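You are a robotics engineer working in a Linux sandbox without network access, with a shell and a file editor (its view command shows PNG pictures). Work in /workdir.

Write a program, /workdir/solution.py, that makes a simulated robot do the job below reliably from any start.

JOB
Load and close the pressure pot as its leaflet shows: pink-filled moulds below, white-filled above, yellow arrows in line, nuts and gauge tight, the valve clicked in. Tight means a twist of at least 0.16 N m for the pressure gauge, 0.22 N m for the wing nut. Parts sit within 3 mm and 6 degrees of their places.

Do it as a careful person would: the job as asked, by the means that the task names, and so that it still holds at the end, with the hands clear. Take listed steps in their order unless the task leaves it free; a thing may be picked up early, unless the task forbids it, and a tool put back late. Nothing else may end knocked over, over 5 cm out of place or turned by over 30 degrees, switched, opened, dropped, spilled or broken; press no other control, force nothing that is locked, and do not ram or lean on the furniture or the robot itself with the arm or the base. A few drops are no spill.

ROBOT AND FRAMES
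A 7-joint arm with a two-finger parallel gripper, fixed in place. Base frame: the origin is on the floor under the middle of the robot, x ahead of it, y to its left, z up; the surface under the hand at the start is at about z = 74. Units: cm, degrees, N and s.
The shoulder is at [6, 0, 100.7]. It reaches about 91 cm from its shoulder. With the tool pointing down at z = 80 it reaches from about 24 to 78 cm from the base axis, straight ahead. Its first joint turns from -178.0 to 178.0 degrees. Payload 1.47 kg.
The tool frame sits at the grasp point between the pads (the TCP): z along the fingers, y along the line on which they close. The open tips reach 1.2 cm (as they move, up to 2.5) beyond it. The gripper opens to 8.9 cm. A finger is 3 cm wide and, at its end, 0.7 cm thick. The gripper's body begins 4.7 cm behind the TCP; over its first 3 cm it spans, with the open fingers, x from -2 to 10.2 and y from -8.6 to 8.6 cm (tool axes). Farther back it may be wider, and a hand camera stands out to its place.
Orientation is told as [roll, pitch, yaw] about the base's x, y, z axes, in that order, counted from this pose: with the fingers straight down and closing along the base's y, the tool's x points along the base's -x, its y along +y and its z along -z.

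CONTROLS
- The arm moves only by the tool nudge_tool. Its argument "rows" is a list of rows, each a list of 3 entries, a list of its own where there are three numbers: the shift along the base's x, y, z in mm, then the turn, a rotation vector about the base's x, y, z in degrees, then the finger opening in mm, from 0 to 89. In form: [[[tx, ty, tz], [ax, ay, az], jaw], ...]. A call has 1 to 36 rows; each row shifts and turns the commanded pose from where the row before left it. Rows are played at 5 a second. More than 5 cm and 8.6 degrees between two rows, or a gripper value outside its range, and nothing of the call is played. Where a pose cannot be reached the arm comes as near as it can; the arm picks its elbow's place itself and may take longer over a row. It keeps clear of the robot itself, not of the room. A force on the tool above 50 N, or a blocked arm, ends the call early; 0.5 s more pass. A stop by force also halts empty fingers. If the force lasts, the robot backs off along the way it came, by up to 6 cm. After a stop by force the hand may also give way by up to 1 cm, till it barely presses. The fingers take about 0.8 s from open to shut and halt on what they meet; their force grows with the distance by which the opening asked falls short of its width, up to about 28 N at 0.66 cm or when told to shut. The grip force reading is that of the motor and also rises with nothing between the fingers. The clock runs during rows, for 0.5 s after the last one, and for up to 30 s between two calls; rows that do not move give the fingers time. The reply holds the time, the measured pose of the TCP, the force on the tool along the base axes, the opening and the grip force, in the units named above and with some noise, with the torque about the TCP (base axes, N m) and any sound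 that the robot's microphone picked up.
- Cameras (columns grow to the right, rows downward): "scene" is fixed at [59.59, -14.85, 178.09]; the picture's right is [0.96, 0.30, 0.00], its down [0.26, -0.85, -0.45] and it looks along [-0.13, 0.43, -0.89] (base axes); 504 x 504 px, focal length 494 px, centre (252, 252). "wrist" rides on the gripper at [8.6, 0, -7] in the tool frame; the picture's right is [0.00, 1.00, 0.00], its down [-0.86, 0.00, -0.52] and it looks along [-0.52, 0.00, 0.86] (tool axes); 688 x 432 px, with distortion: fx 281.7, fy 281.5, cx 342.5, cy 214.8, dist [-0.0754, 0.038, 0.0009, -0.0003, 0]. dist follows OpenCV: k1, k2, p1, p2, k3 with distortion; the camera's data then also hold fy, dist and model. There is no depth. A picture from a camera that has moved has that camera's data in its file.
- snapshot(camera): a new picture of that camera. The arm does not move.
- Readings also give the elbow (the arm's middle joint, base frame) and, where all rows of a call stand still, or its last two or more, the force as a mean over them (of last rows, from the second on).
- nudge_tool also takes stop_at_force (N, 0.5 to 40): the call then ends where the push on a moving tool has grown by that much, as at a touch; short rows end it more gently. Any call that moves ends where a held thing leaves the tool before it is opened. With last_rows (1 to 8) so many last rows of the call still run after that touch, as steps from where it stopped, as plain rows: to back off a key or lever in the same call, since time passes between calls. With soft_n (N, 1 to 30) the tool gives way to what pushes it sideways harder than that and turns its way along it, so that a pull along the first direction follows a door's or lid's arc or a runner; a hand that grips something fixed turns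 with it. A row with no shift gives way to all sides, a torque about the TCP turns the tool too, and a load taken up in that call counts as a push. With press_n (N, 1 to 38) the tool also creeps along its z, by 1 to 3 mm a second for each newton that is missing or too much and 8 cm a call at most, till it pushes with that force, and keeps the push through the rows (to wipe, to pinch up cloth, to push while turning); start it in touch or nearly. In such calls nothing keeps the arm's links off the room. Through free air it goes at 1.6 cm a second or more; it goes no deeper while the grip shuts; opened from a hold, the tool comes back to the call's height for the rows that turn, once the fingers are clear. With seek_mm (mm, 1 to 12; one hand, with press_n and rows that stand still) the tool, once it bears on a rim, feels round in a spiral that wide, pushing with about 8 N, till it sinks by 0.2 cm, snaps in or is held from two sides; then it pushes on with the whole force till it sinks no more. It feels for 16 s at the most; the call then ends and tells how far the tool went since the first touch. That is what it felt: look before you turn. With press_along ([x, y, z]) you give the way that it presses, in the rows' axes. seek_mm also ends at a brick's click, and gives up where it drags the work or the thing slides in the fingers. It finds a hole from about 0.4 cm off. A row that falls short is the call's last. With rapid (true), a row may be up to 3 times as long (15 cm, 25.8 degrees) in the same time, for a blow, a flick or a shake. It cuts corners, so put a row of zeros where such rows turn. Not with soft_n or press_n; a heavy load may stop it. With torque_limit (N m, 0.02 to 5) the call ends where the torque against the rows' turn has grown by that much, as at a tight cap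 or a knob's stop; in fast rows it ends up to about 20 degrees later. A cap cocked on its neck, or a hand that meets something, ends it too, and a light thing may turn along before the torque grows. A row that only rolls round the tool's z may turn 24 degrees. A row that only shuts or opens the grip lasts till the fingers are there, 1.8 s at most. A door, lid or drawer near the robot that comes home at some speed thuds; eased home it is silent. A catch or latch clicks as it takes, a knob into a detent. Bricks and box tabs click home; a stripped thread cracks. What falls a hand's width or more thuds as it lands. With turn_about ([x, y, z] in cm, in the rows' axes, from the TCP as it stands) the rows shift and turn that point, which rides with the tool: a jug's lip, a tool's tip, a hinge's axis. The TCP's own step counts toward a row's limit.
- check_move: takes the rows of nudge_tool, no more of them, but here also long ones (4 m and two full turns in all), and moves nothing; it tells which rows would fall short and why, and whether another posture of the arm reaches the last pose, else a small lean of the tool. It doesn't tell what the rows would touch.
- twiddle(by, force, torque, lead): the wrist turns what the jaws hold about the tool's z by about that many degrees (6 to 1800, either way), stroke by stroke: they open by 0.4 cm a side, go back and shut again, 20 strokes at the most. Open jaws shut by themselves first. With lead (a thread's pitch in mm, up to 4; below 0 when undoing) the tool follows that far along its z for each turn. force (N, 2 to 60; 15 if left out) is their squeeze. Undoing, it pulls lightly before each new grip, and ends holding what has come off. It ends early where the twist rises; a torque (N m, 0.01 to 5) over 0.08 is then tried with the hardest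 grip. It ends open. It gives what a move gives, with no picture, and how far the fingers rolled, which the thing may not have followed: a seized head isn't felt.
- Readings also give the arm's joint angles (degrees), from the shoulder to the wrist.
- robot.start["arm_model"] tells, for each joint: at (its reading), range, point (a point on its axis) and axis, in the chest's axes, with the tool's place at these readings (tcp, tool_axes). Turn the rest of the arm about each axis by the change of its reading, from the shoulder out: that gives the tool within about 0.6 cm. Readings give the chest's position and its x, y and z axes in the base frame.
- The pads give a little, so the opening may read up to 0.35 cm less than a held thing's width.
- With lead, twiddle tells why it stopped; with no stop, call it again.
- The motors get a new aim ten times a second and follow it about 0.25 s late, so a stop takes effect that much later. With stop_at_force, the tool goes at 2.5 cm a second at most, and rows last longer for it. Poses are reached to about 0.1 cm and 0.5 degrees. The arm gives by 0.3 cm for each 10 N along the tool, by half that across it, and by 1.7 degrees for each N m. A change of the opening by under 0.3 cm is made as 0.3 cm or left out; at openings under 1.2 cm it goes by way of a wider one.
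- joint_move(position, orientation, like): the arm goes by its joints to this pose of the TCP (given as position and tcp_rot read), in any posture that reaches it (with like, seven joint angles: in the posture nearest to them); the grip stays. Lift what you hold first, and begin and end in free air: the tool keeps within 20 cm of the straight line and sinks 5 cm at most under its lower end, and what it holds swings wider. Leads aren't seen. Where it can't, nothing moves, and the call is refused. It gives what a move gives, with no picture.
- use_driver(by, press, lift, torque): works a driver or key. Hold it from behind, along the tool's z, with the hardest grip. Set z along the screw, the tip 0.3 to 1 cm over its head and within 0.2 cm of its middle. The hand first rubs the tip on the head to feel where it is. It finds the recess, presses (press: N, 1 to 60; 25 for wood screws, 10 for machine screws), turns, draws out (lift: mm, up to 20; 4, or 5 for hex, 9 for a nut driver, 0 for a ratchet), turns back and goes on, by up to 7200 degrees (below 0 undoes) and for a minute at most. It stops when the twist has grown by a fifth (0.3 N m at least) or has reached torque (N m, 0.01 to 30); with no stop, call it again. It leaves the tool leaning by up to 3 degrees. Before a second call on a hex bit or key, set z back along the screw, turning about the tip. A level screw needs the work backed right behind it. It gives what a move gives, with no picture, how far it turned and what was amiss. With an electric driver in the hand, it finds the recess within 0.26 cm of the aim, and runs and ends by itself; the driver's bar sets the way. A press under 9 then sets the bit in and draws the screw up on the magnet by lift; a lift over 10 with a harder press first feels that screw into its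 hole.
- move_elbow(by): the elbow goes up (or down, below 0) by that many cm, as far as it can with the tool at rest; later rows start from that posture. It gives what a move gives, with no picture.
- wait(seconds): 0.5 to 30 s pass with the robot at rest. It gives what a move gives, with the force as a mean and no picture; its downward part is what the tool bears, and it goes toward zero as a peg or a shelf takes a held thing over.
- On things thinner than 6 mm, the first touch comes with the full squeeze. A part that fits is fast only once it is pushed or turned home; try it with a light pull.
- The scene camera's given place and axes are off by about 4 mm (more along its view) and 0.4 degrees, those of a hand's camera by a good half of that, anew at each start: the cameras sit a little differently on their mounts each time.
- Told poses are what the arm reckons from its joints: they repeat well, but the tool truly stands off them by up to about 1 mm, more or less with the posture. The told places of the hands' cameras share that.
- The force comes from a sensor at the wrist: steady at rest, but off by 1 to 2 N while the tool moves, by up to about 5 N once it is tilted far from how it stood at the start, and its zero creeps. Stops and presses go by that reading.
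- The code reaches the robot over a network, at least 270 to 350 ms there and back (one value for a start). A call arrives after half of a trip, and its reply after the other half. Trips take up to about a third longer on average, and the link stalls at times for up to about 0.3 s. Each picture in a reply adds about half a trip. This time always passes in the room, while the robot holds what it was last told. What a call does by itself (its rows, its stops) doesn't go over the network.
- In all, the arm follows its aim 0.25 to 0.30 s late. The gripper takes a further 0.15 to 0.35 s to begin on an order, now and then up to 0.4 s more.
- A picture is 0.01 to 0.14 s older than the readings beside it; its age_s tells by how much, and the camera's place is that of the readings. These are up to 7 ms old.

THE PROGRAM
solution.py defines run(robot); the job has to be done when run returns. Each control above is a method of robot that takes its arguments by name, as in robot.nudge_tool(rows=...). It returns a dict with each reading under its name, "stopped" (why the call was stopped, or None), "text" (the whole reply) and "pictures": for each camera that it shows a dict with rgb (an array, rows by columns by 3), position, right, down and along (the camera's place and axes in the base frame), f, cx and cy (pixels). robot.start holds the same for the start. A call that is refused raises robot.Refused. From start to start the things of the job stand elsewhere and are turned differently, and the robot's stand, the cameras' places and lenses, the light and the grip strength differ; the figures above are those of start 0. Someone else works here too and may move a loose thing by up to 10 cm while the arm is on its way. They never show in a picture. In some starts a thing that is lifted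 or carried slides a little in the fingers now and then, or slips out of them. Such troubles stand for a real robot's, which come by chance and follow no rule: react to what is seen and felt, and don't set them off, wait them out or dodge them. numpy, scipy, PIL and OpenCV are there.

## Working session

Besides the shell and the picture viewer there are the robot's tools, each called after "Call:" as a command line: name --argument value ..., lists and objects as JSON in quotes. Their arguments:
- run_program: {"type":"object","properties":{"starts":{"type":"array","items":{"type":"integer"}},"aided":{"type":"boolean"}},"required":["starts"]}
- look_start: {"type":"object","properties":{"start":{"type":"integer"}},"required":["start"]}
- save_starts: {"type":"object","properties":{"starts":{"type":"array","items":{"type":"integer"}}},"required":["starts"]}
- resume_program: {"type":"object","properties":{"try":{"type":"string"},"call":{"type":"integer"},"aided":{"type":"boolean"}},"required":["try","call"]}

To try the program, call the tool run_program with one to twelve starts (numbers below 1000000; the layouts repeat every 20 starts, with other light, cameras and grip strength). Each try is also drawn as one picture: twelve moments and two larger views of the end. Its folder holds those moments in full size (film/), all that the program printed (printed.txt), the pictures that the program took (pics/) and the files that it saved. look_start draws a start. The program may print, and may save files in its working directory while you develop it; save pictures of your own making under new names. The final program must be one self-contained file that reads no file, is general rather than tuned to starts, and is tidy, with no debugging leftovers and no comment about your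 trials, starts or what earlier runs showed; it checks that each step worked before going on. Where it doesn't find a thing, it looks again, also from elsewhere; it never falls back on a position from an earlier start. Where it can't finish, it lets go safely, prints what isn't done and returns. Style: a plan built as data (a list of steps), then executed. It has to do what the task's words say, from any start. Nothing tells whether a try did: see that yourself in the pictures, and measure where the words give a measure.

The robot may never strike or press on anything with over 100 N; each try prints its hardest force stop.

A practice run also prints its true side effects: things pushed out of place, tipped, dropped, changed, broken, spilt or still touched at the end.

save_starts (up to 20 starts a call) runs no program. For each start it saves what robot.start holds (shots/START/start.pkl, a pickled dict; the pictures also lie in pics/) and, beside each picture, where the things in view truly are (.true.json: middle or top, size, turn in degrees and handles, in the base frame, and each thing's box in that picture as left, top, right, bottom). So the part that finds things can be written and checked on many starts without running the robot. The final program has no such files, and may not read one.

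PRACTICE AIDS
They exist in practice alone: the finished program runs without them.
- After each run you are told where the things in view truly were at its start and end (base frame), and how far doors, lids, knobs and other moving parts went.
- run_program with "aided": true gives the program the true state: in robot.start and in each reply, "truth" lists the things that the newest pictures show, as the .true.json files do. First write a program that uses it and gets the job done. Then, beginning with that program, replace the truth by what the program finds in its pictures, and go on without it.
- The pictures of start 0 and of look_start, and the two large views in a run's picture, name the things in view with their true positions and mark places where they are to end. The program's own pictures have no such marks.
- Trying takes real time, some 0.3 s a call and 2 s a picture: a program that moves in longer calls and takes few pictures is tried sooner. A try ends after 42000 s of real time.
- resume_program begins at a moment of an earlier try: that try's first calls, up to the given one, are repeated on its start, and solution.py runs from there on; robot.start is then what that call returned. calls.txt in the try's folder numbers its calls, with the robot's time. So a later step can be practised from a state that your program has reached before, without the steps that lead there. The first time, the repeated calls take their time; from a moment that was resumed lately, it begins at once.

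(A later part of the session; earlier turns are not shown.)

```bash
cd /workdir && cat src/4_arm.py src/6_room.py
```

```text
# ---------------------------------------------------------------- the arm

class Chain:
    """Kinematics of the arm. The third joint is held, which keeps the elbow up."""

    def __init__(self, start):
        model = start['arm_model']
        chest = shift(*start['chest position'])
        chest[:3, :3] = Rotation.from_matrix(np.transpose(start['chest axes'])).as_matrix()
        self.tool = shift(*model['tcp'])
        self.tool[:3, :3] = Rotation.from_matrix(np.transpose(model['tool_axes'])).as_matrix()
        self.tool = chest @ self.tool
        self.at, self.limits = np.array(model['at']), np.array(model['range'])
        self.points = carry(chest, np.array(model['point']))
        self.axes = unit(np.array(model['axis']) @ chest[:3, :3].T)
        self.shoulder = self.points[0]
        bends = np.tile(self.at, (180, 1))
        bends[:, 3] = np.linspace(*self.limits[3], 180)
        self.limits[3, 0] = bends[length(self.forward(bends)[1][:, 5] - self.shoulder).argmax(), 3]

    def forward(self, joints):
        """Tool poses, joint places and joint axes for each row of joint angles."""
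        angles = np.radians(joints - self.at)[..., None, None]
        cross = np.cross(np.eye(3), self.axes[:, None])
        steps = np.tile(np.eye(4), joints.shape + (1, 1))
        steps[..., :3, :3] = np.eye(3) + np.sin(angles) * cross + (1 - np.cos(angles)) * (cross @ cross)
        steps[..., :3, 3] = self.points - (steps[..., :3, :3] @ self.points[..., None])[..., 0]
        for joint in range(1, 7):
            steps[:, joint] = steps[:, joint - 1] @ steps[:, joint]
        places = (steps[..., :3, :3] @ self.points[..., None])[..., 0] + place_of(steps)
        return steps[:, 6] @ self.tool, places, (steps[..., :3, :3] @ self.axes[..., None])[..., 0]

    def first_guess(self, poses):
        joints = np.tile([0.0, 20, 0, 80, 0, 60, 0], (len(poses), 1))
        joints[:, 0] = heading(place_of(poses) - 24.7 * poses[:, :3, 2] - self.shoulder)
        tool = self.forward(joints)[0]
        swing = unit(np.cross(poses[:, :3, 2], tool[:, :3, 2])) * angle_between(poses[:, :3, 2], tool[:, :3, 2])[:, None]
        joints[:, 6] = heading((inverse(tool) @ spin(swing) @ poses)[:, :3, 0])
        return joints

    def solve(self, poses, near=None):
        """Joint angles for tool poses, and the degrees that each posture has to spare (below 0: out of reach)."""
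        joints = self.first_guess(poses) if near is None else np.tile(near, (len(poses), 1)).astype(float)
        miss = np.zeros(len(poses))
        busy = np.arange(len(poses))
        for _ in range(40):
            tool, places, axes = self.forward(joints[busy])
            twist = rotation_vector(poses[busy, :3, :3] @ np.swapaxes(tool[:, :3, :3], 1, 2))
            error = np.c_[place_of(poses[busy]) - place_of(tool), 20 * np.radians(twist)]
            slopes = np.concatenate([np.cross(axes, place_of(tool)[:, None] - places), 20 * axes], 2)
            slopes[:, 2] = 0
            gram = np.swapaxes(slopes, 1, 2) @ slopes + 0.5 * np.eye(6)
            step = np.degrees(slopes @ np.linalg.solve(gram, error[..., None]))[..., 0]
            joints[busy] += step * np.minimum(1, 20 / (np.abs(step).max(1, keepdims=True) + 1e-9))
            joints[:, 3] = np.maximum(joints[:, 3], self.limits[3, 0] + 3)
            miss[busy] = length(error)
            busy = busy[miss[busy] > 0.01]
            if not len(busy):
                break
        if near is None:
            joints[:, 6] = wrapped(joints[:, 6])
        spare = np.minimum(joints - self.limits[:, 0], self.limits[:, 1] - joints).min(1)
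        return joints, np.where(miss < 0.05, spare, -1.0)


class Arm:
    """The robot's controls. Keeps the commanded pose (`aim`) beside the measured one (`pose`)."""

    def __init__(self, robot):
        self.robot = robot
        self.chain = Chain(robot.start)
        self.jaw, self.lost_hold = WIDE_OPEN, False
        self.read(robot.start)
        self.aim = self.pose

    def read(self, reply):
        self.pose = shift(*reply['position'])
        self.pose[:3, :3] = Rotation.from_euler('xyz', reply['tcp_rot'], degrees=True).as_matrix() @ HAND_DOWN[:3, :3]
        self.joints = np.array(reply['joint angles'], float)
        self.force, self.torque = np.array(reply['ft_force']), np.array(reply['ft_torque'])
        self.width = reply['grip_width']
        self.stopped = reply.get('stopped')
        self.text = reply.get('text', '')
        self.lost_hold = self.lost_hold or 'left the tool' in self.text

    def follow(self, poses, **options):
        """Goes through the poses, one row each. True if no stop came on the way."""
        for first in range(0, len(poses), 36):
            part = np.array(poses[first:first + 36])
            before = np.concatenate([[self.aim], part[:-1]])
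            shifts, turns = 10 * (place_of(part) - place_of(before)), rotation_vector(part @ inverse(before))
            rows = [[s.round(4).tolist(), t.round(5).tolist(), 10 * float(self.jaw)] for s, t in zip(shifts, turns)]
            self.read(self.robot.nudge_tool(rows=rows, **options))
            self.aim = self.pose if self.stopped or 'press_n' in options else part[-1]
            if self.stopped:
                return False
        return True

    def steps_to(self, start, goal, step=3.0):
        turning = length(rotation_vector(goal @ inverse(start)))
        return between(start, goal, int(max(apart(start, goal) / step, turning / 7)) + 1)

    def go(self, goal, step=3.0, **options):
        return self.follow(self.steps_to(self.aim, goal, step), **options)

    def close_in(self, goal, step=3.0, **options):
        """Like `go`, but makes up for what the measured pose lacks of the commanded one."""
        return self.go(goal @ inverse(self.pose) @ self.aim, step, **options)

    def swing(self, goal, joints):
        """Goes to the goal by the joints. True if no stop came on the way."""
        angles = Rotation.from_matrix((goal @ HAND_DOWN)[:3, :3]).as_euler('xyz', degrees=True)
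        self.read(self.robot.joint_move(position=place_of(goal).tolist(), orientation=angles.tolist(),
                                        like=joints.tolist()))
        self.aim = self.pose if self.stopped else goal
        return not self.stopped

    def set_jaw(self, opening):
        self.jaw = float(np.clip(opening, 0, WIDE_OPEN))
        self.follow([self.aim])
        self.lost_hold = False

    def rest(self, seconds=0.5):
        self.read(self.robot.wait(seconds=seconds))

    def picture(self, camera='wrist'):
        return self.robot.snapshot(camera=camera)['pictures'][camera]


# ---------------------------------------------------------------- free space

class Relief:
    """The heights of the known things over the table, widened by several margins."""

    CELL, STEP = 0.2, 0.125
    CORNER, SIZE = np.array([-50.0, -90.0]), (900, 1100)
    MARGINS = (0.0, 0.3, 0.7, 1.5, 3.0)

    def __init__(self, things):
        heights = np.zeros(self.SIZE, np.uint8)
        for thing in things:
            points = carry(thing.pose, thing.kind.skin)
            levels = np.clip(np.round((points[:, 2] - TABLE) / self.STEP), 1, 220).astype(np.uint8)
            np.maximum.at(heights, self.cells(points), levels)
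        self.layers = []
        for margin in self.MARGINS:
            size = 2 * int(np.ceil(margin / self.CELL)) + 1
            wide = cv2.dilate(heights, cv2.getStructuringElement(cv2.MORPH_ELLIPSE, (size, size)))
            self.layers.append(np.where(wide > 0, wide + np.uint8(margin / self.STEP), 0))

    def cells(self, points):
        index = ((points[..., :2] - self.CORNER) / self.CELL).astype(np.int32)
        return np.clip(index[..., 0], 0, self.SIZE[0] - 1), np.clip(index[..., 1], 0, self.SIZE[1] - 1)

    def margin(self, points):
        """The widest margin that each set of points (n, m, 3) keeps; -1 where it would touch."""
        result = np.full(len(points), -1.0)
        cells, levels = self.cells(points), (points[..., 2] - TABLE) / self.STEP
        for margin, layer in zip(self.MARGINS, self.layers):
            result[np.all(levels > layer[cells] + 0.7, 1)] = margin
        return result


BALL = np.vstack([[0, 0, -1.0], np.c_[circle(0.7)[::3], np.full(8, -0.7)], np.c_[circle(1.0)[::2], np.zeros(12)]])


def link_points(chain, joints):
    """Points under the wrist and the forearm."""
    places = chain.forward(joints)[1]
    centres = np.stack([places[:, 6], places[:, 5], (places[:, 5] * 2 + places[:, 3]) / 3], 1)
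    return (centres[:, :, None] + 5.5 * BALL).reshape(len(joints), -1, 3)


class Mover:
    """Moves the hand through the free space over the table."""

    def __init__(self, arm):
        self.arm, self.chain = arm, arm.chain

    def rate(self, poses, hand, relief):
        """The margin that the arm keeps at each pose, its joint angles there and their degrees to spare."""
        joints, spare = self.chain.solve(poses)
        margin = np.full(len(poses), -1.0)
        for batch in np.array_split(np.flatnonzero(spare > 8), len(poses) // 400 + 1):
            if len(batch):
                points = np.concatenate([carry(poses[batch], hand), link_points(self.chain, joints[batch])], 1)
                margin[batch] = relief.margin(points)
        return margin, joints, spare

    def ascents(self, pose, joints, heights):
        """For each height, a pose over this one that the arm reaches (drawn in if need be), or None."""
        level, pull = grid(heights, [0, 3, 6, 10, 15])
        inward = unit((self.chain.shoulder - place_of(pose)) * [1, 1, 0])
        poses = shift(pull * inward[0], pull * inward[1], np.maximum(level - pose[2, 3], 0)) @ pose
        solved, spare = self.chain.solve(poses, joints)
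        good = (spare > 3).reshape(len(heights), -1)
        first = np.arange(len(heights)) * good.shape[1] + good.argmax(1)
        return [(poses[i], solved[i]) if ok else None for i, ok in zip(first, good.any(1))]

    def way_up(self, pose, top):
        """Poses from a low pose to one over it, straight up at first."""
        knee = raised(pose, min(top[2, 3] - pose[2, 3], 3.0))
        legs = [self.arm.steps_to(a, b, 2.0) for a, b in ((pose, knee), (knee, top)) if apart(a, b) > 0.01]
        return np.concatenate([[pose]] + legs)

    def route(self, goal, relief, body):
        """The lowest way up, across by the joints, and down on which the points `body` keep well clear."""
        joints, spare = self.chain.solve(goal[None])
        if spare[0] < 0:
            raise Trouble('the place is out of reach')
        heights, best = TABLE + np.arange(8, 40, 2.0), None
        for up, down in zip(self.ascents(self.arm.aim, self.arm.joints, heights), self.ascents(goal, joints[0], heights)):
            if up is None or down is None:
                continue
            rise, fall = self.way_up(self.arm.aim, up[0]), self.way_up(goal, down[0])
            path = np.linspace(up[1], down[1], int(np.abs(up[1] - down[1]).max() / 2) + 8)
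            points = np.concatenate([carry(self.chain.forward(path)[0], body), link_points(self.chain, path)], 1)
            margin = min(relief.margin(points).min(), (points[..., 2].min() - TABLE) / 5)
            slanted = [pose for way in (rise, fall) for pose in way if length(place_of(pose - way[0])[:2]) > 0.1]
            if slanted:
                margin = min(margin, 2 * relief.margin(carry(np.array(slanted), body)).min())
            if best is None or margin > best[0]:
                best = margin, rise[1:], down, fall[-2::-1]
            if margin >= 1.5:
                break
        if best is None or best[0] < 0.3:
            raise Trouble('there is no free way for the arm')
        return best[1:]

    def travel(self, goal, relief, opening=None, load=None):
        """Takes the hand to the goal: empty, with the jaws going to `opening`, or with the points `load` in it."""
        arm = self.arm
        body = hand_skin(round(arm.width, 1) if opening is None else max(opening, arm.jaw))
        rise, (top, joints), fall = self.route(goal, relief, body if load is None else np.vstack([body, load]))
        done = arm.follow(rise)
        if done and opening is not None and opening > arm.jaw:
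            arm.set_jaw(opening)
        done = done and arm.swing(top, joints)
        if done and opening is not None and opening < arm.jaw:
            arm.set_jaw(opening)
        if not (done and arm.follow(fall, stop_at_force=12)):
            raise Trouble(arm.stopped)

    def viewpoint(self, target, distance, relief, slant=0, side=0):
        """A free pose from which the wrist camera sees the target, about `slant` degrees off the vertical
        and turned about `side` degrees from the outward direction."""
        outward = heading(target - self.chain.shoulder)
        yaw, lean, scale = grid(np.arange(-150, 151, 15), [-30, -15, 0, 15, 30], [1, 1.2, 1.5])
        poses = turn(Z, outward + 180 + yaw) @ turn(Y, 31 - lean) @ HAND_DOWN
        cameras = poses @ CAMERA
        poses[:, :3, 3] = target - cameras[:, :3, 2] * distance * scale[:, None] - place_of(cameras)
        margin, _, spare = self.rate(poses, hand_skin(WIDE_OPEN), relief)
        cost = np.abs(yaw - side) / 60 + np.abs(lean - slant) / 20 + 4 * (scale - 1) + 10 / np.maximum(spare, 1)
        cost[(margin < 3) | (poses[:, 2, 3] < TABLE + 5)] = np.inf
        if not np.isfinite(cost.min()):
            raise Trouble('there is no place to look from')
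        return poses[cost.argmin()]
```

```bash
cd /workdir && cat src/7_planner.py src/9_hand.py
```

```text
# ---------------------------------------------------------------- choosing grips

Carry = namedtuple('Carry', 'cost grip goal final')
CARRY_COST = 3.0


class Planner:
    """Finds how to bring a part to its seat: at once, or by putting it down and taking it anew.

    `shunned` holds the tool's poses at which a grip has failed.
    """

    def __init__(self, mover):
        self.mover = mover
        self.shunned = []

    def grip_costs(self, grips, poses, relief):
        """The cost of each grip (columns) on a part at each pose (rows); infinite where it can't be done."""
        tools = poses[:, None] @ np.array([grip.pose for grip in grips])
        usable = (tools[..., 2, 2] < -0.42) & (np.abs(tools[..., 2, 1]) < 0.3)
        costs = np.full(usable.shape, np.inf)
        openings = np.array([grip.opening for grip in grips])
        for opening in np.unique(openings):
            chosen = usable & (openings == opening)
            if chosen.any():
                margin, joints, spare = self.mover.rate(tools[chosen], hand_skin(opening), relief)
                tight = np.interp(margin, Relief.MARGINS, (3.0, 1.0, 0.3, 0.0, 0.0))
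                awkward = 12 / np.maximum(spare, 1) + np.abs(joints[:, 4]) / 120
                costs[chosen] = np.where(margin < 0, np.inf, tight + awkward)
        tilt, slant = angle_between(tools[..., :3, 2], -Z), angle_between(place_of(tools @ CAMERA - tools), Z)
        costs += np.maximum(tilt - 45, 0) / 15 + np.maximum(slant - 70, 0) / 15
        for failed in self.shunned:
            costs += 2 * ((apart(tools, failed) < 1) & (angle_between(tools[..., :3, 0], failed[:3, 0]) < 10))
        return costs

    def free_spots(self, kind, relief, table):
        """A few roomy spots on the table, well within reach."""
        points = np.c_[tuple(grid(np.arange(-20, 80, 2.0), np.arange(-60, 80, 2.0)))]
        reach = length(points - self.mover.chain.shoulder[:2])
        depth = np.array([cv2.pointPolygonTest(table, point.tolist(), True) for point in points])
        low, tall = (cv2.distanceTransform((relief.layers[0] * relief.STEP <= height).astype(np.uint8), cv2.DIST_L2, 3)
                     [relief.cells(points)] * relief.CELL for height in (0, 4))
        worth = np.minimum(low, 9) + np.minimum(tall, 20) / 2 + np.minimum(depth, 10) - np.abs(reach - 52) / 3
        worth[(low < kind.radius + 1) | (depth < kind.radius * 0.7)] = -np.inf
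        spots = []
        while len(spots) < 3 and np.isfinite(worth.max()):
            spots.append(points[worth.argmax()])
            worth[length(points - spots[-1]) < 7] = -np.inf
        return spots

    def relocation(self, thing, relief, table):
        """A carry that only brings a thing to a roomy spot, lying as it does, if need be in a rough grip."""
        kind, middle = thing.kind, thing.middle
        lie = shift(-middle[0], -middle[1], -thing.lowest) @ thing.pose
        grips = list(kind.grips)
        if kind.small:
            grips += pinches((0, 0, 1.1), 0.0, round(2 * kind.radius + 0.7, 1), ALL_ROUND, (0, 20, 35, 50, 62), 0.95, lie,
                             cost=3, final=False)
        stages = [shift(*spot, TABLE) @ turn(Z, np.arange(0, 360, 20)) @ lie for spot in self.free_spots(kind, relief, table)]
        if not stages:
            raise Trouble('there is no room on the table')
        stages = np.concatenate(stages)
        costs = (self.grip_costs(grips, thing.pose[None], relief) + self.grip_costs(grips, stages, relief)
                 + [grip.cost for grip in grips])
        goal, grip = np.unravel_index(costs.argmin(), costs.shape)
        if not np.isfinite(costs[goal, grip]):
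            raise Trouble(f'there is no way to take hold of the {kind.name}')
        return Carry(costs[goal, grip], grips[grip], stages[goal], False)

    def next_carry(self, thing, seats, relief, table):
        """The first carry of the cheapest way from where the thing lies to one of the poses `seats`."""
        kind = thing.kind
        own = np.array([grip.cost for grip in kind.grips]) + CARRY_COST
        here = self.grip_costs(kind.grips, thing.pose[None], relief)[0] + own
        seated = self.grip_costs(kind.grips, seats, relief) + [0 if grip.final else np.inf for grip in kind.grips]
        options = [(here + seated, seats, True)]
        spots = self.free_spots(kind, relief, table) if (here + seated).min() > 3 * CARRY_COST else []
        if spots:
            stages = np.concatenate([shift(*spot, TABLE) @ turn(Z, np.arange(0, 360, 20)) @ rest @ shift(*-kind.middle * [1, 1, 0])
                                     for spot in spots for rest in kind.stages])
            staged = self.grip_costs(kind.grips, stages, relief)
            to_go = (staged + own + seated.min(0)).min(1)
            for _ in range(2):
                to_go = np.minimum(to_go, (staged + own + (staged + to_go[:, None]).min(0)).min(1))
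            options.append((here + staged + to_go[:, None], stages, False))
        costs, goals, final = min(options, key=lambda option: option[0].min())
        goal, grip = np.unravel_index(costs.argmin(), costs.shape)
        if not np.isfinite(costs[goal, grip]):
            return self.relocation(thing, relief, table)
        return Carry(costs[goal, grip], kind.grips[grip], goals[goal], final)


# ---------------------------------------------------------------- handling parts

HELD_FIRMLY = (0.05, 0.02, 0.02, 0.5, 1.5, 0.5)
SLID = (0.3, 0.03, 0.3, 1.0, 8.0, 1.0)


class Hand:
    """Picks parts up, carries them and puts them down. `hold` is the held part's pose in the tool's axes."""

    def __init__(self, scene, planner):
        self.scene, self.planner, self.arm, self.mover = scene, planner, scene.arm, scene.mover
        self.thing = self.grip = self.hold = self.first_hold = self.origin = None
        self.slid, self.doubted = False, np.eye(4)

    def headroom(self, thing, tool, opening):
        """How far the tool has to rise from a pose for the fingertips to pass over the thing."""
        return carry(thing.pose, thing.kind.rough_skin)[:, 2].max() + 1.0 - carry(tool, hand_skin(opening))[:, 2].min()

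    def pick(self, thing, grip):
        """Takes the thing and lifts it a little. False if it is no longer there when the hand arrives."""
        arm, scene = self.arm, self.scene
        height = self.headroom(thing, thing.pose @ grip.pose, grip.opening)
        self.mover.travel(raised(thing.pose @ grip.pose, height), scene.relief(), opening=grip.opening)
        fit = fit_resting(thing.kind, thing.pose, scene.uncovered(thing, [scene.view()]), 0.3)
        if fit.support > 0.55:
            thing.pose = fit.pose
        elif fit.samples > 20 and fit.support < 0.35 and apart(self.doubted, thing.pose) > 0.5:
            self.doubted = thing.pose
            return False
        tool = thing.pose @ grip.pose
        if not self.reach_down(tool, height, grip, thing.lowest) or not self.close_on(grip):
            self.planner.shunned.append(tool)
            raise Trouble(f'the fingers did not get hold of the {thing.kind.name}')
        self.thing, self.grip, self.origin, self.slid = thing, grip, thing.pose, False
        self.hold = self.first_hold = inverse(raised(tool, arm.pose[2, 3] - tool[2, 3])) @ thing.pose
        if not self.lift(2.0, 15):
            raise Trouble(f'the {thing.kind.name} is caught')
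        return True

    def reach_down(self, tool, height, grip, floor):
        """Lowers the open fingers to a grip, feeling for the floor if it is close. False if something is in the way."""
        arm = self.arm
        opened, closed = (carry(tool, hand_skin(opening))[:, 2].min() - floor for opening in (grip.opening, grip.width or 2.0))
        feel = closed < 0.2
        arm.close_in(raised(tool, height - 0.7))
        arm.close_in(raised(tool, -opened - 0.25 if feel else 0), 0.15 if feel else 0.3, stop_at_force=3 if feel else 6)
        if arm.pose[2, 3] - tool[2, 3] > 0.3:
            return False
        return arm.go(raised(arm.aim, opened - closed + 0.03)) if feel else True

    def close_on(self, grip):
        """Shuts the jaws. True if they then stand as wide as the part should make them."""
        self.arm.set_jaw(grip.squeeze)
        self.arm.rest()
        return max(0.3, grip.width - 0.6) < self.arm.width < (grip.width or WIDE_OPEN) + 0.5

    def check_grip(self):
        thing = self.thing
        thing.pose = self.arm.pose @ self.hold
        if self.arm.lost_hold or self.arm.width < max(self.grip.squeeze + 0.12, self.grip.width - 0.7, 0.3):
            thing.pose, self.thing = raised(thing.pose, TABLE - thing.lowest), None
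            raise Trouble(f'the {thing.kind.name} slipped out')

    def lift(self, height, force):
        """Lifts the part straight up. False if it holds back with more than the force."""
        free = self.arm.go(raised(self.arm.aim, height), 0.4, stop_at_force=force)
        self.check_grip()
        return free

    def sight(self):
        """Measures how the part sits in the fingers, and gives the view."""
        self.check_grip()
        view, tool, thing = self.scene.view(), self.arm.pose, self.thing
        pads = tool @ shift(z=tip_reach(self.arm.width) - 0.6)
        firm, slid = (fit_edges(thing.kind, tool @ self.first_hold, [view], play, pads, reaches)
                      for play, reaches in ((HELD_FIRMLY, (5, 3, 2)), (SLID, (14, 9, 5, 3, 2))))
        if firm.support < 0.4 and slid.support > max(firm.support + 0.2, 0.5):
            self.hold = self.first_hold = inverse(tool) @ slid.pose
            self.slid = True
        elif firm.support > 0.45:
            self.hold = inverse(tool) @ firm.pose
        thing.pose = tool @ self.hold
        return view

    def bring(self, pose):
        """Carries the part to a pose."""
        self.mover.travel(pose @ inverse(self.hold), self.scene.relief(self.thing), load=carry(self.hold, self.thing.kind.rough_skin))

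    def lower(self, pose, clear, beyond):
        """Lowers the part till it touches, between `clear` over the pose and `beyond` under it. Gives how high it stands."""
        self.arm.close_in(raised(pose, clear) @ inverse(self.hold), 0.3, stop_at_force=4)
        if not self.arm.stopped:
            self.arm.close_in(raised(pose, -beyond) @ inverse(self.hold), 0.15, stop_at_force=4)
        self.check_grip()
        return self.thing.pose[2, 3] - pose[2, 3]

    def let_go(self):
        thing, self.thing = self.thing, None
        self.arm.set_jaw(self.grip.opening)
        self.arm.go(raised(self.arm.aim, max(1.0, self.headroom(thing, self.arm.pose, self.grip.opening))), 1.0)

    def set_down(self, pose):
        """Puts the part on the table."""
        self.bring(raised(pose, 1.5))
        self.lower(pose, 0.7, 0.8)
        self.let_go()

    def put_back(self):
        """Returns a held part to where it was taken from. Failing that, it is let go where it has a support."""
        if not self.thing:
            return
        self.check_grip()
        try:
            if self.lift(2.0, 5):
                return self.set_down(self.origin)
        except Trouble:
            if not self.thing:
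                raise
            self.lower(raised(self.thing.pose, TABLE - self.thing.lowest), 0.3, 0.8)
        self.let_go()

    def get_clear(self):
        """Frees the empty hand from whatever it touches."""
        if not self.thing:
            if self.arm.width > self.arm.jaw + 0.3:
                self.arm.set_jaw(self.arm.width + 1)
            self.arm.go(raised(self.arm.aim, 3.0), 1.0)

    def fit_in(self, pose, seat):
        """Puts the part into a seat, lining the two up in the camera's picture. A thread may catch it early."""
        in_seat = inverse(self.scene.seat_pose(seat)) @ pose
        self.sight()
        self.bring(raised(pose, seat.depth + 0.9))
        for _ in range(3):
            pose = self.line_up(seat, in_seat)
            if (self.lower(pose, seat.depth + 0.3, 0.45) < 0.17 and not self.slid or self.feel_in(pose)
                    or not self.lift(pose[2, 3] + seat.depth + 0.9 - self.thing.pose[2, 3], 6)):
                return self.let_go()
        raise Trouble(f'the {seat.kind.name} does not go into its place')

    def line_up(self, seat, in_seat):
        """Brings the part right over its seat, and gives the pose in which it is to end."""
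        for _ in range(3):
            if not self.scene.track_pot(seat.support, [self.sight()]):
                raise Trouble('the pot has moved')
            pose = self.scene.seat_pose(seat) @ in_seat
            hover = raised(pose, seat.depth + 0.9)
            if apart(hover, self.thing.pose) < 0.25:
                break
            self.arm.close_in(hover @ inverse(self.hold), 0.5, stop_at_force=6)
        return pose

    def feel_in(self, pose):
        """Feels round for the way in. True if the part has gone in."""
        self.arm.follow([self.arm.aim] * 5, press_n=8, seek_mm=3, press_along=[0, 0, -1])
        self.check_grip()
        height = self.thing.pose[2, 3] - pose[2, 3]
        return height < 0.27 if 'sank' in (self.arm.stopped or '') else height < 0.17 and not self.thing.kind.small
```

```bash
cd /workdir && cat src/a_fasten.py src/b_job.py
```

```text
# ---------------------------------------------------------------- fastening

Wrench = namedtuple('Wrench', 'tool_at first last opening squeeze width slack give')
"""A way to turn a part: the tool's pose by angle, the free arc, the jaws' openings,
the angle by which the part always lags, and the angle by which it lags more under load."""

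Thread = namedtuple('Thread', 'pitch free most')
"""A thread's pitch, and the degrees that it surely turns freely and at the most."""

THREADS = {NUT: Thread(0.125, 1900, 3600), GAUGE: Thread(0.1, 800, 2200)}
VALVE_PRESSES = pinches((0, 0, 3.85), 0.0, 0.0, ALL_ROUND, (0, 15, 30), 0.0)
BACK_OFF = shift(z=-3.2)


class Fastener:
    """Turns the nuts and the gauge and presses the valve home. Angles count clockwise, the way that tightens."""

    def __init__(self, scene, planner):
        self.scene, self.planner, self.arm, self.mover = scene, planner, scene.arm, scene.mover

    def free_arc(self, tool_at, opening, thing):
        """The first and last angle of the longest arc on which the tool's poses are in reach and clear."""
        angles = np.arange(0, 360, 10.0)
        margin, joints, _ = self.mover.rate(tool_at(angles), hand_skin(opening), self.scene.relief(thing))
        spare = self.mover.chain.solve(tool_at(angles) @ BACK_OFF)[1]
        order = np.roll(np.arange(36), -joints[:, 6].argmin())
        free = np.r_[False, ((margin >= 0) & (spare > 4) & (np.abs(joints[:, 6]) < 155))[order], False]
        starts, ends = np.flatnonzero(np.diff(free)).reshape(-1, 2).T
        if not len(starts):
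            return 0.0, 0.0
        best = (ends - starts).argmax()
        return angles[order[starts[best]]], angles[order[starts[best]]] + 10.0 * (ends - starts - 1)[best]

    def fork(self, nut):
        """The fingers as a loose fork round a nut's wings, leaning as little as the reach allows."""
        centre = place_of(raised(self.scene.seat_pose(nut.seat), 0.6))
        across = unit(np.cross(centre - self.mover.chain.shoulder, Z))
        for lean in range(0, 25, 3):
            def tool_at(angles):
                return shift(*centre) @ turn(across, lean) @ turn(-Z, angles) @ HAND_DOWN @ shift(z=0.8 - tip_reach(2.2))
            first, last = self.free_arc(tool_at, 5.0, nut)
            if last - first >= 220:
                return Wrench(tool_at, first, (first + last + 220) / 2, 5.0, 2.2, 2.2, 29, 0)
        raise Trouble('a wing nut is out of reach')

    def pliers(self, nut):
        """The fingers shut on a nut's boss. Under load they slip till they bear on the wings."""
        return self.fork(nut)._replace(squeeze=0.0, width=1.65, slack=0, give=21)

    def clamp(self, gauge):
        """The fingers shut on the gauge's head, tilted as little as the reach allows."""
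        axis = shift(*place_of(raised(self.scene.seat_pose(gauge.seat), -min(gauge.turned / 3600, 0.3))))
        for tilt in (0, 10, 20, 30):
            grip = pinches((0, 0, 2.9), 4.12, 5.2, (0,), (tilt,), 0.9)[0]

            def tool_at(angles):
                return axis @ turn(-Z, angles) @ grip.pose
            first, last = self.free_arc(tool_at, grip.opening, gauge)
            if last - first >= 140 - 3 * tilt:
                return Wrench(tool_at, first, last, grip.opening, 0.0, grip.width, 0, 0)
        raise Trouble('the gauge is out of reach')

    def sight_nut(self, nut):
        """Measures from above how a nut's wings stand and how far down it is. False if it doesn't show on its stud."""
        view = self.scene.view()
        if not self.scene.track_pot(LID_SEAT, [view]):
            raise Trouble('the pot has moved')
        starts = [nut.pose @ turn(Z, yaw) @ shift(z=rise) for yaw, rise in zip(*grid(range(0, 180, 20), (0, 0.4)))]
        fit = max((fit_edges(NUT, start, [view], (0.05, 0.05, 0.2, 0, 0, 10), None, (6, 3, 2)) for start in starts),
                  key=lambda fit: fit.support)
        if fit.support > 0.5:
            nut.pose = shift(*place_of(self.scene.seat_pose(nut.seat))[:2], fit.pose[2, 3]) @ turn(Z, heading(fit.pose[:3, 0]))
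        return fit.support > 0.5

    def first_angle(self, thing, wrench):
        """Where a stroke begins. On a nut the pads have to stand along the wings."""
        latest = wrench.last - 44
        return latest - (latest + heading(thing.pose[:3, 0])) % 180 if thing.kind is NUT else wrench.first

    def approach(self, thing, wrench):
        """Sets the open fingers round the part, and gives their angle."""
        arm, angle = self.arm, self.first_angle(thing, wrench)
        self.mover.travel(wrench.tool_at(angle) @ BACK_OFF, self.scene.relief(), opening=wrench.opening)
        if thing.kind is NUT and self.sight_nut(thing):
            angle = self.sweep(lambda angles: wrench.tool_at(angles) @ BACK_OFF, angle, self.first_angle(thing, wrench), 21)
        arm.close_in(wrench.tool_at(angle) @ shift(z=-2.5))
        if not arm.close_in(wrench.tool_at(angle), 0.4, stop_at_force=8):
            raise Trouble(f'the fingers met something beside the {thing.kind.name}')
        return angle

    def twist(self, thing):
        """The torque that the tool meets about a part's axis."""
        return (self.arm.torque + np.cross(place_of(self.arm.pose - thing.pose) / 100, self.arm.force))[2]

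    def sweep(self, tool_at, start, end, step, **options):
        """Turns the tool from one angle toward another, and gives the angle that it came to."""
        rolls_only = angle_between(tool_at(0.0)[:3, 2], tool_at(90.0)[:3, 2]) < 0.01
        count = int(abs(end - start) / min(step, 21 if rolls_only else 7)) + 1
        if self.arm.follow(tool_at(np.linspace(start, end, count + 1)[1:]), **options):
            return end
        if 'torque' not in self.arm.stopped and 'left the tool' not in self.arm.stopped:
            raise Trouble(self.arm.stopped)
        angles = np.linspace(start, end, 600)
        return angles[length(rotation_vector(tool_at(angles) @ inverse(self.arm.pose))).argmin()]

    def stroke(self, tool_at, angle, end, step, twist, meter):
        """Turns toward the end angle, creeping once there is resistance. Gives the angle and the twist there."""
        readings, level, creeps = [0.0, 0.0], 0.0, 0
        while angle < end and level < twist:
            if creeps > 0 or level > 0.08:
                angle, creeps = self.sweep(tool_at, angle, angle + 1.5, 3), creeps - 1
            else:
                angle, creeps = self.sweep(tool_at, angle, end, step, torque_limit=0.12), 18
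            readings.append(meter())
            level = max(np.mean(readings[-3:]), readings[-1] - 0.18)
        return angle, level

    def screw(self, thing, wrench, until, twist):
        """Turns a part, stroke by stroke, till it has gone `until` degrees in all. True if it meets the twist first."""
        arm, thread = self.arm, THREADS[thing.kind]
        angle = self.approach(thing, wrench)
        offset = place_of(arm.aim - wrench.tool_at(angle))
        while True:
            start, idle = angle, self.twist(thing)
            sinking = thread.pitch / 360 * (thing.kind is GAUGE and thing.turned < 1100)

            def tool_at(angles):
                return shift(*offset) @ shift(z=-sinking * (angles - start)) @ wrench.tool_at(angles)

            arm.set_jaw(wrench.squeeze)
            if abs(arm.width - wrench.width) > 0.5:
                raise Trouble(f'the fingers did not close properly on the {thing.kind.name}')
            goal = min(until, thread.free) if thing.turned < thread.free - 5 else until
            end = min(wrench.last, start + wrench.slack + goal - thing.turned)
            angle, level = self.stroke(tool_at, start, end, 21 if goal <= thread.free else 3, twist,
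                                       lambda: self.twist(thing) - idle)
            went = max(angle - start - wrench.slack - wrench.give * (level > 0.1), 0)
            thing.turned += went
            thing.pose = thing.pose @ turn(-Z, went) @ shift(z=-thread.pitch * went / 360)
            arm.set_jaw(wrench.opening)
            if level >= twist or thing.turned > until - 5 - wrench.give:
                arm.go(arm.aim @ BACK_OFF, 1.0)
                return level >= twist
            offset = offset - Z * sinking * went
            angle = self.sweep(lambda angles: shift(*offset) @ wrench.tool_at(angles), angle, self.first_angle(thing, wrench), 21)

    def press_valve(self, valve):
        """Presses on the valve's cap with the shut fingertips, harder and harder. True once it has clicked."""
        arm, pose = self.arm, self.scene.seat_pose(valve.seat)
        costs = self.planner.grip_costs(VALVE_PRESSES, raised(pose, -0.5)[None], self.scene.relief(valve))[0]
        costs += [press.cost for press in VALVE_PRESSES]
        if not np.isfinite(costs.min()):
            raise Trouble('the valve is out of reach')
        tool = pose @ VALVE_PRESSES[costs.argmin()].pose
        self.mover.travel(raised(tool, 1.5), self.scene.relief(), opening=0.0)
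        arm.close_in(raised(tool, 0.7))
        arm.close_in(raised(tool, -0.9), 0.15, stop_at_force=4)
        clicked = False
        for force in (15, 26, 38):
            if not clicked:
                arm.follow([arm.aim] * 12, press_n=force, press_along=[0, 0, -1])
                clicked = 'snap' in arm.text or 'click' in arm.text
        arm.go(raised(arm.aim, 2.5), 1.0)
        return clicked


# ---------------------------------------------------------------- the job

class Job:
    """The actions that the plan's steps name. Each raises Trouble unless it has seen or felt that it worked."""

    def __init__(self, robot):
        self.arm = Arm(robot)
        self.mover = Mover(self.arm)
        self.scene = Scene(self.arm, self.mover)
        self.planner = Planner(self.mover)
        self.hand = Hand(self.scene, self.planner)
        self.fastener = Fastener(self.scene, self.planner)

    def survey(self):
        self.scene.survey()

    def calibrate(self):
        self.scene.calibrate()

    def choose(self, seat):
        """The nearest loose part that goes into a seat."""
        loose = self.scene.loose(seat.kind)
        for thing in loose:
            if not any(other.pink == seat.pink for other in loose):
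                self.scene.locate(thing)
        fitting = [thing for thing in loose if thing.pink == seat.pink]
        if not fitting:
            raise Trouble('no mould with the right filling is to be seen')
        return min(fitting, key=lambda thing: apart(thing.pose, self.scene.seat_pose(seat)))

    def install(self, seat):
        """Brings a part to its seat, by way of the table where it needs a new grip."""
        scene, hand, thing = self.scene, self.hand, self.choose(seat)
        for _ in range(10):
            scene.locate(thing)
            if thing.pink != seat.pink:
                thing = self.choose(seat)
                continue
            seats = scene.seat_pose(seat) @ turn(Z, np.arange(0, 360, seat.period or 15))
            move = self.planner.next_carry(thing, seats, scene.relief(thing), scene.table)
            if not hand.pick(thing, move.grip):
                continue
            if move.final:
                hand.fit_in(move.goal, seat)
                return self.confirm(thing, seat)
            hand.set_down(move.goal)
        raise Trouble(f'the {seat.kind.name} does not come to lie so that it can be fitted')

    def confirm(self, thing, seat):
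        """Makes sure that a part sits in its seat, and gives the part."""
        fit = self.scene.inspect(thing, seat.support)
        place = self.scene.seat_pose(seat)
        yaw = heading((inverse(place) @ fit.pose)[:3, 0])
        twisted = wrapped(yaw, seat.period) if seat.period else 0
        seated = Thing(thing.kind, place @ turn(Z, yaw - twisted))
        thing.pose = fit.pose
        off = thing.middle - seated.middle
        if (fit.support < 0.4 or length(off[:2]) > 0.3 or off[2] > 0.22 or abs(twisted) > 5
                or angle_between(fit.pose[:3, 2], Z) > (3 if thing.kind.radius > 5 else 9)):
            raise Trouble(f'the {thing.kind.name} does not sit in its place')
        thing.pose, thing.seat = seated.pose, seat
        return thing

    def make_room(self, seats):
        """Moves small parts away that would be hard to get at once these seats are taken."""
        scene = self.scene
        coming = [Thing(seat.kind, scene.seat_pose(seat)) for seat in seats]

        def hemmed_in(thing):
            now, later = (self.planner.grip_costs(thing.kind.grips, thing.pose[None], Relief(scene.known(thing) + more))[0]
                          for more in ([], coming))
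            return later.min() > 2.5 and np.isfinite(later).sum() < np.isfinite(now).sum()

        for thing in 2 * (scene.loose(NUT) + scene.loose(VALVE) + scene.loose(GAUGE)):
            if hemmed_in(thing):
                scene.locate(thing)
                move = self.planner.relocation(thing, scene.relief(thing), scene.table)
                if self.hand.pick(thing, move.grip):
                    self.hand.set_down(move.goal)

    def run_down(self, seat):
        """Spins a nut down its stud till it is nearly on the lid."""
        nut, thread = self.scene.occupant(seat) or self.install(seat), THREADS[NUT]
        self.fastener.screw(nut, self.fastener.fork(nut), thread.free, 0.1)
        if not self.fastener.sight_nut(nut) and self.scene.inspect(nut).support < 0.4:
            nut.seat, nut.turned = None, 0.0
            raise Trouble('the wing nut has come off its stud')
        turns = (self.scene.seat_pose(seat)[2, 3] - nut.pose[2, 3]) / thread.pitch
        if 360 * turns < thread.free / 2:
            nut.turned = 360 * max(turns, 0)
            raise Trouble('the wing nut does not run down its stud')

    def tighten(self, seats, twist):
        """Turns the nuts crosswise, half a turn at a time, till each has met the twist."""
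        nuts, fastener = [self.scene.occupant(seat) for seat in seats], self.fastener
        while nuts:
            if max(nut.turned for nut in nuts) > THREADS[NUT].most:
                raise Trouble('a wing nut turns without getting tight')
            nuts = [nut for nut in nuts if not fastener.screw(nut, fastener.pliers(nut), nut.turned + 180, twist)]

    def click_valve(self):
        if not self.fastener.press_valve(self.scene.occupant(VALVE_PORT)):
            raise Trouble('the valve did not click')

    def tighten_gauge(self, twist):
        gauge = self.scene.occupant(GAUGE_PORT)
        if not self.fastener.screw(gauge, self.fastener.clamp(gauge), THREADS[GAUGE].most, twist):
            raise Trouble('the gauge turns without getting tight')

    def withdraw(self):
        self.scene.look(place_of(self.scene.base.pose) + 12 * Z, 32, 30)

    def recovery(self):
        """What is done after trouble, before the step is tried anew."""
        return [self.hand.put_back, self.hand.get_clear] + [self.scene.find_pot] * (self.scene.table is not None)


Step = namedtuple('Step', 'text action arguments', defaults=[()])

PLAN = [
    Step('find the parts', Job.survey),
    Step('measure the base', Job.calibrate),
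    *[Step('put a pink-filled mould on the base', Job.install, [seat]) for seat in LOWER_TRAYS],
    Step('stand the shelf over them', Job.install, [SHELF_SEAT]),
    *[Step('put a white-filled mould on the shelf', Job.install, [seat]) for seat in UPPER_TRAYS],
    Step('make room round the pot', Job.make_room, [[BARREL_SEAT, LID_SEAT, *NUT_SEATS]]),
    Step('put the barrel on', Job.install, [BARREL_SEAT]),
    Step('put the seal on the barrel', Job.install, [SEAL_SEAT]),
    Step('put the lid on with the arrows in line', Job.install, [LID_SEAT]),
    *[step for seat in NUT_SEATS for step in (Step('put a wing nut on its stud', Job.install, [seat]),
                                              Step('run the wing nut down', Job.run_down, [seat]))],
    Step('snug the wing nuts up crosswise', Job.tighten, [NUT_SEATS, 0.15]),
    Step('tighten the wing nuts crosswise', Job.tighten, [NUT_SEATS, 0.33]),
    Step('go over the wing nuts once more', Job.tighten, [NUT_SEATS, 0.33]),
    Step('put the valve in its port', Job.install, [VALVE_PORT]),
    Step('press the valve till it clicks', Job.click_valve),
    Step('put the gauge in its port', Job.install, [GAUGE_PORT]),
    Step('screw the gauge tight', Job.tighten_gauge, [0.25]),
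    Step('take the hand away', Job.withdraw),
]
ATTEMPTS = 5


def attempt(robot, action, *arguments):
    """Runs an action. Gives what went wrong, if anything did."""
    try:
        action(*arguments)
    except (Trouble, robot.Refused) as trouble:
        return str(trouble)


def perform(robot, job, step):
    """Does one step, anew after trouble. Gives the last trouble if it could not be done."""
    for _ in range(ATTEMPTS):
        trouble = attempt(robot, step.action, job, *step.arguments)
        if trouble is None:
            return None
        for action in job.recovery():
            attempt(robot, action)
    return trouble


def run(robot):
    job = Job(robot)
    for number, step in enumerate(PLAN):
        trouble = perform(robot, job, step)
        if trouble:
            print(f'Stopped: {trouble}. Not done:', '; '.join(left.text for left in PLAN[number:]))
            return
    print('The pressure pot is loaded and closed.')
```

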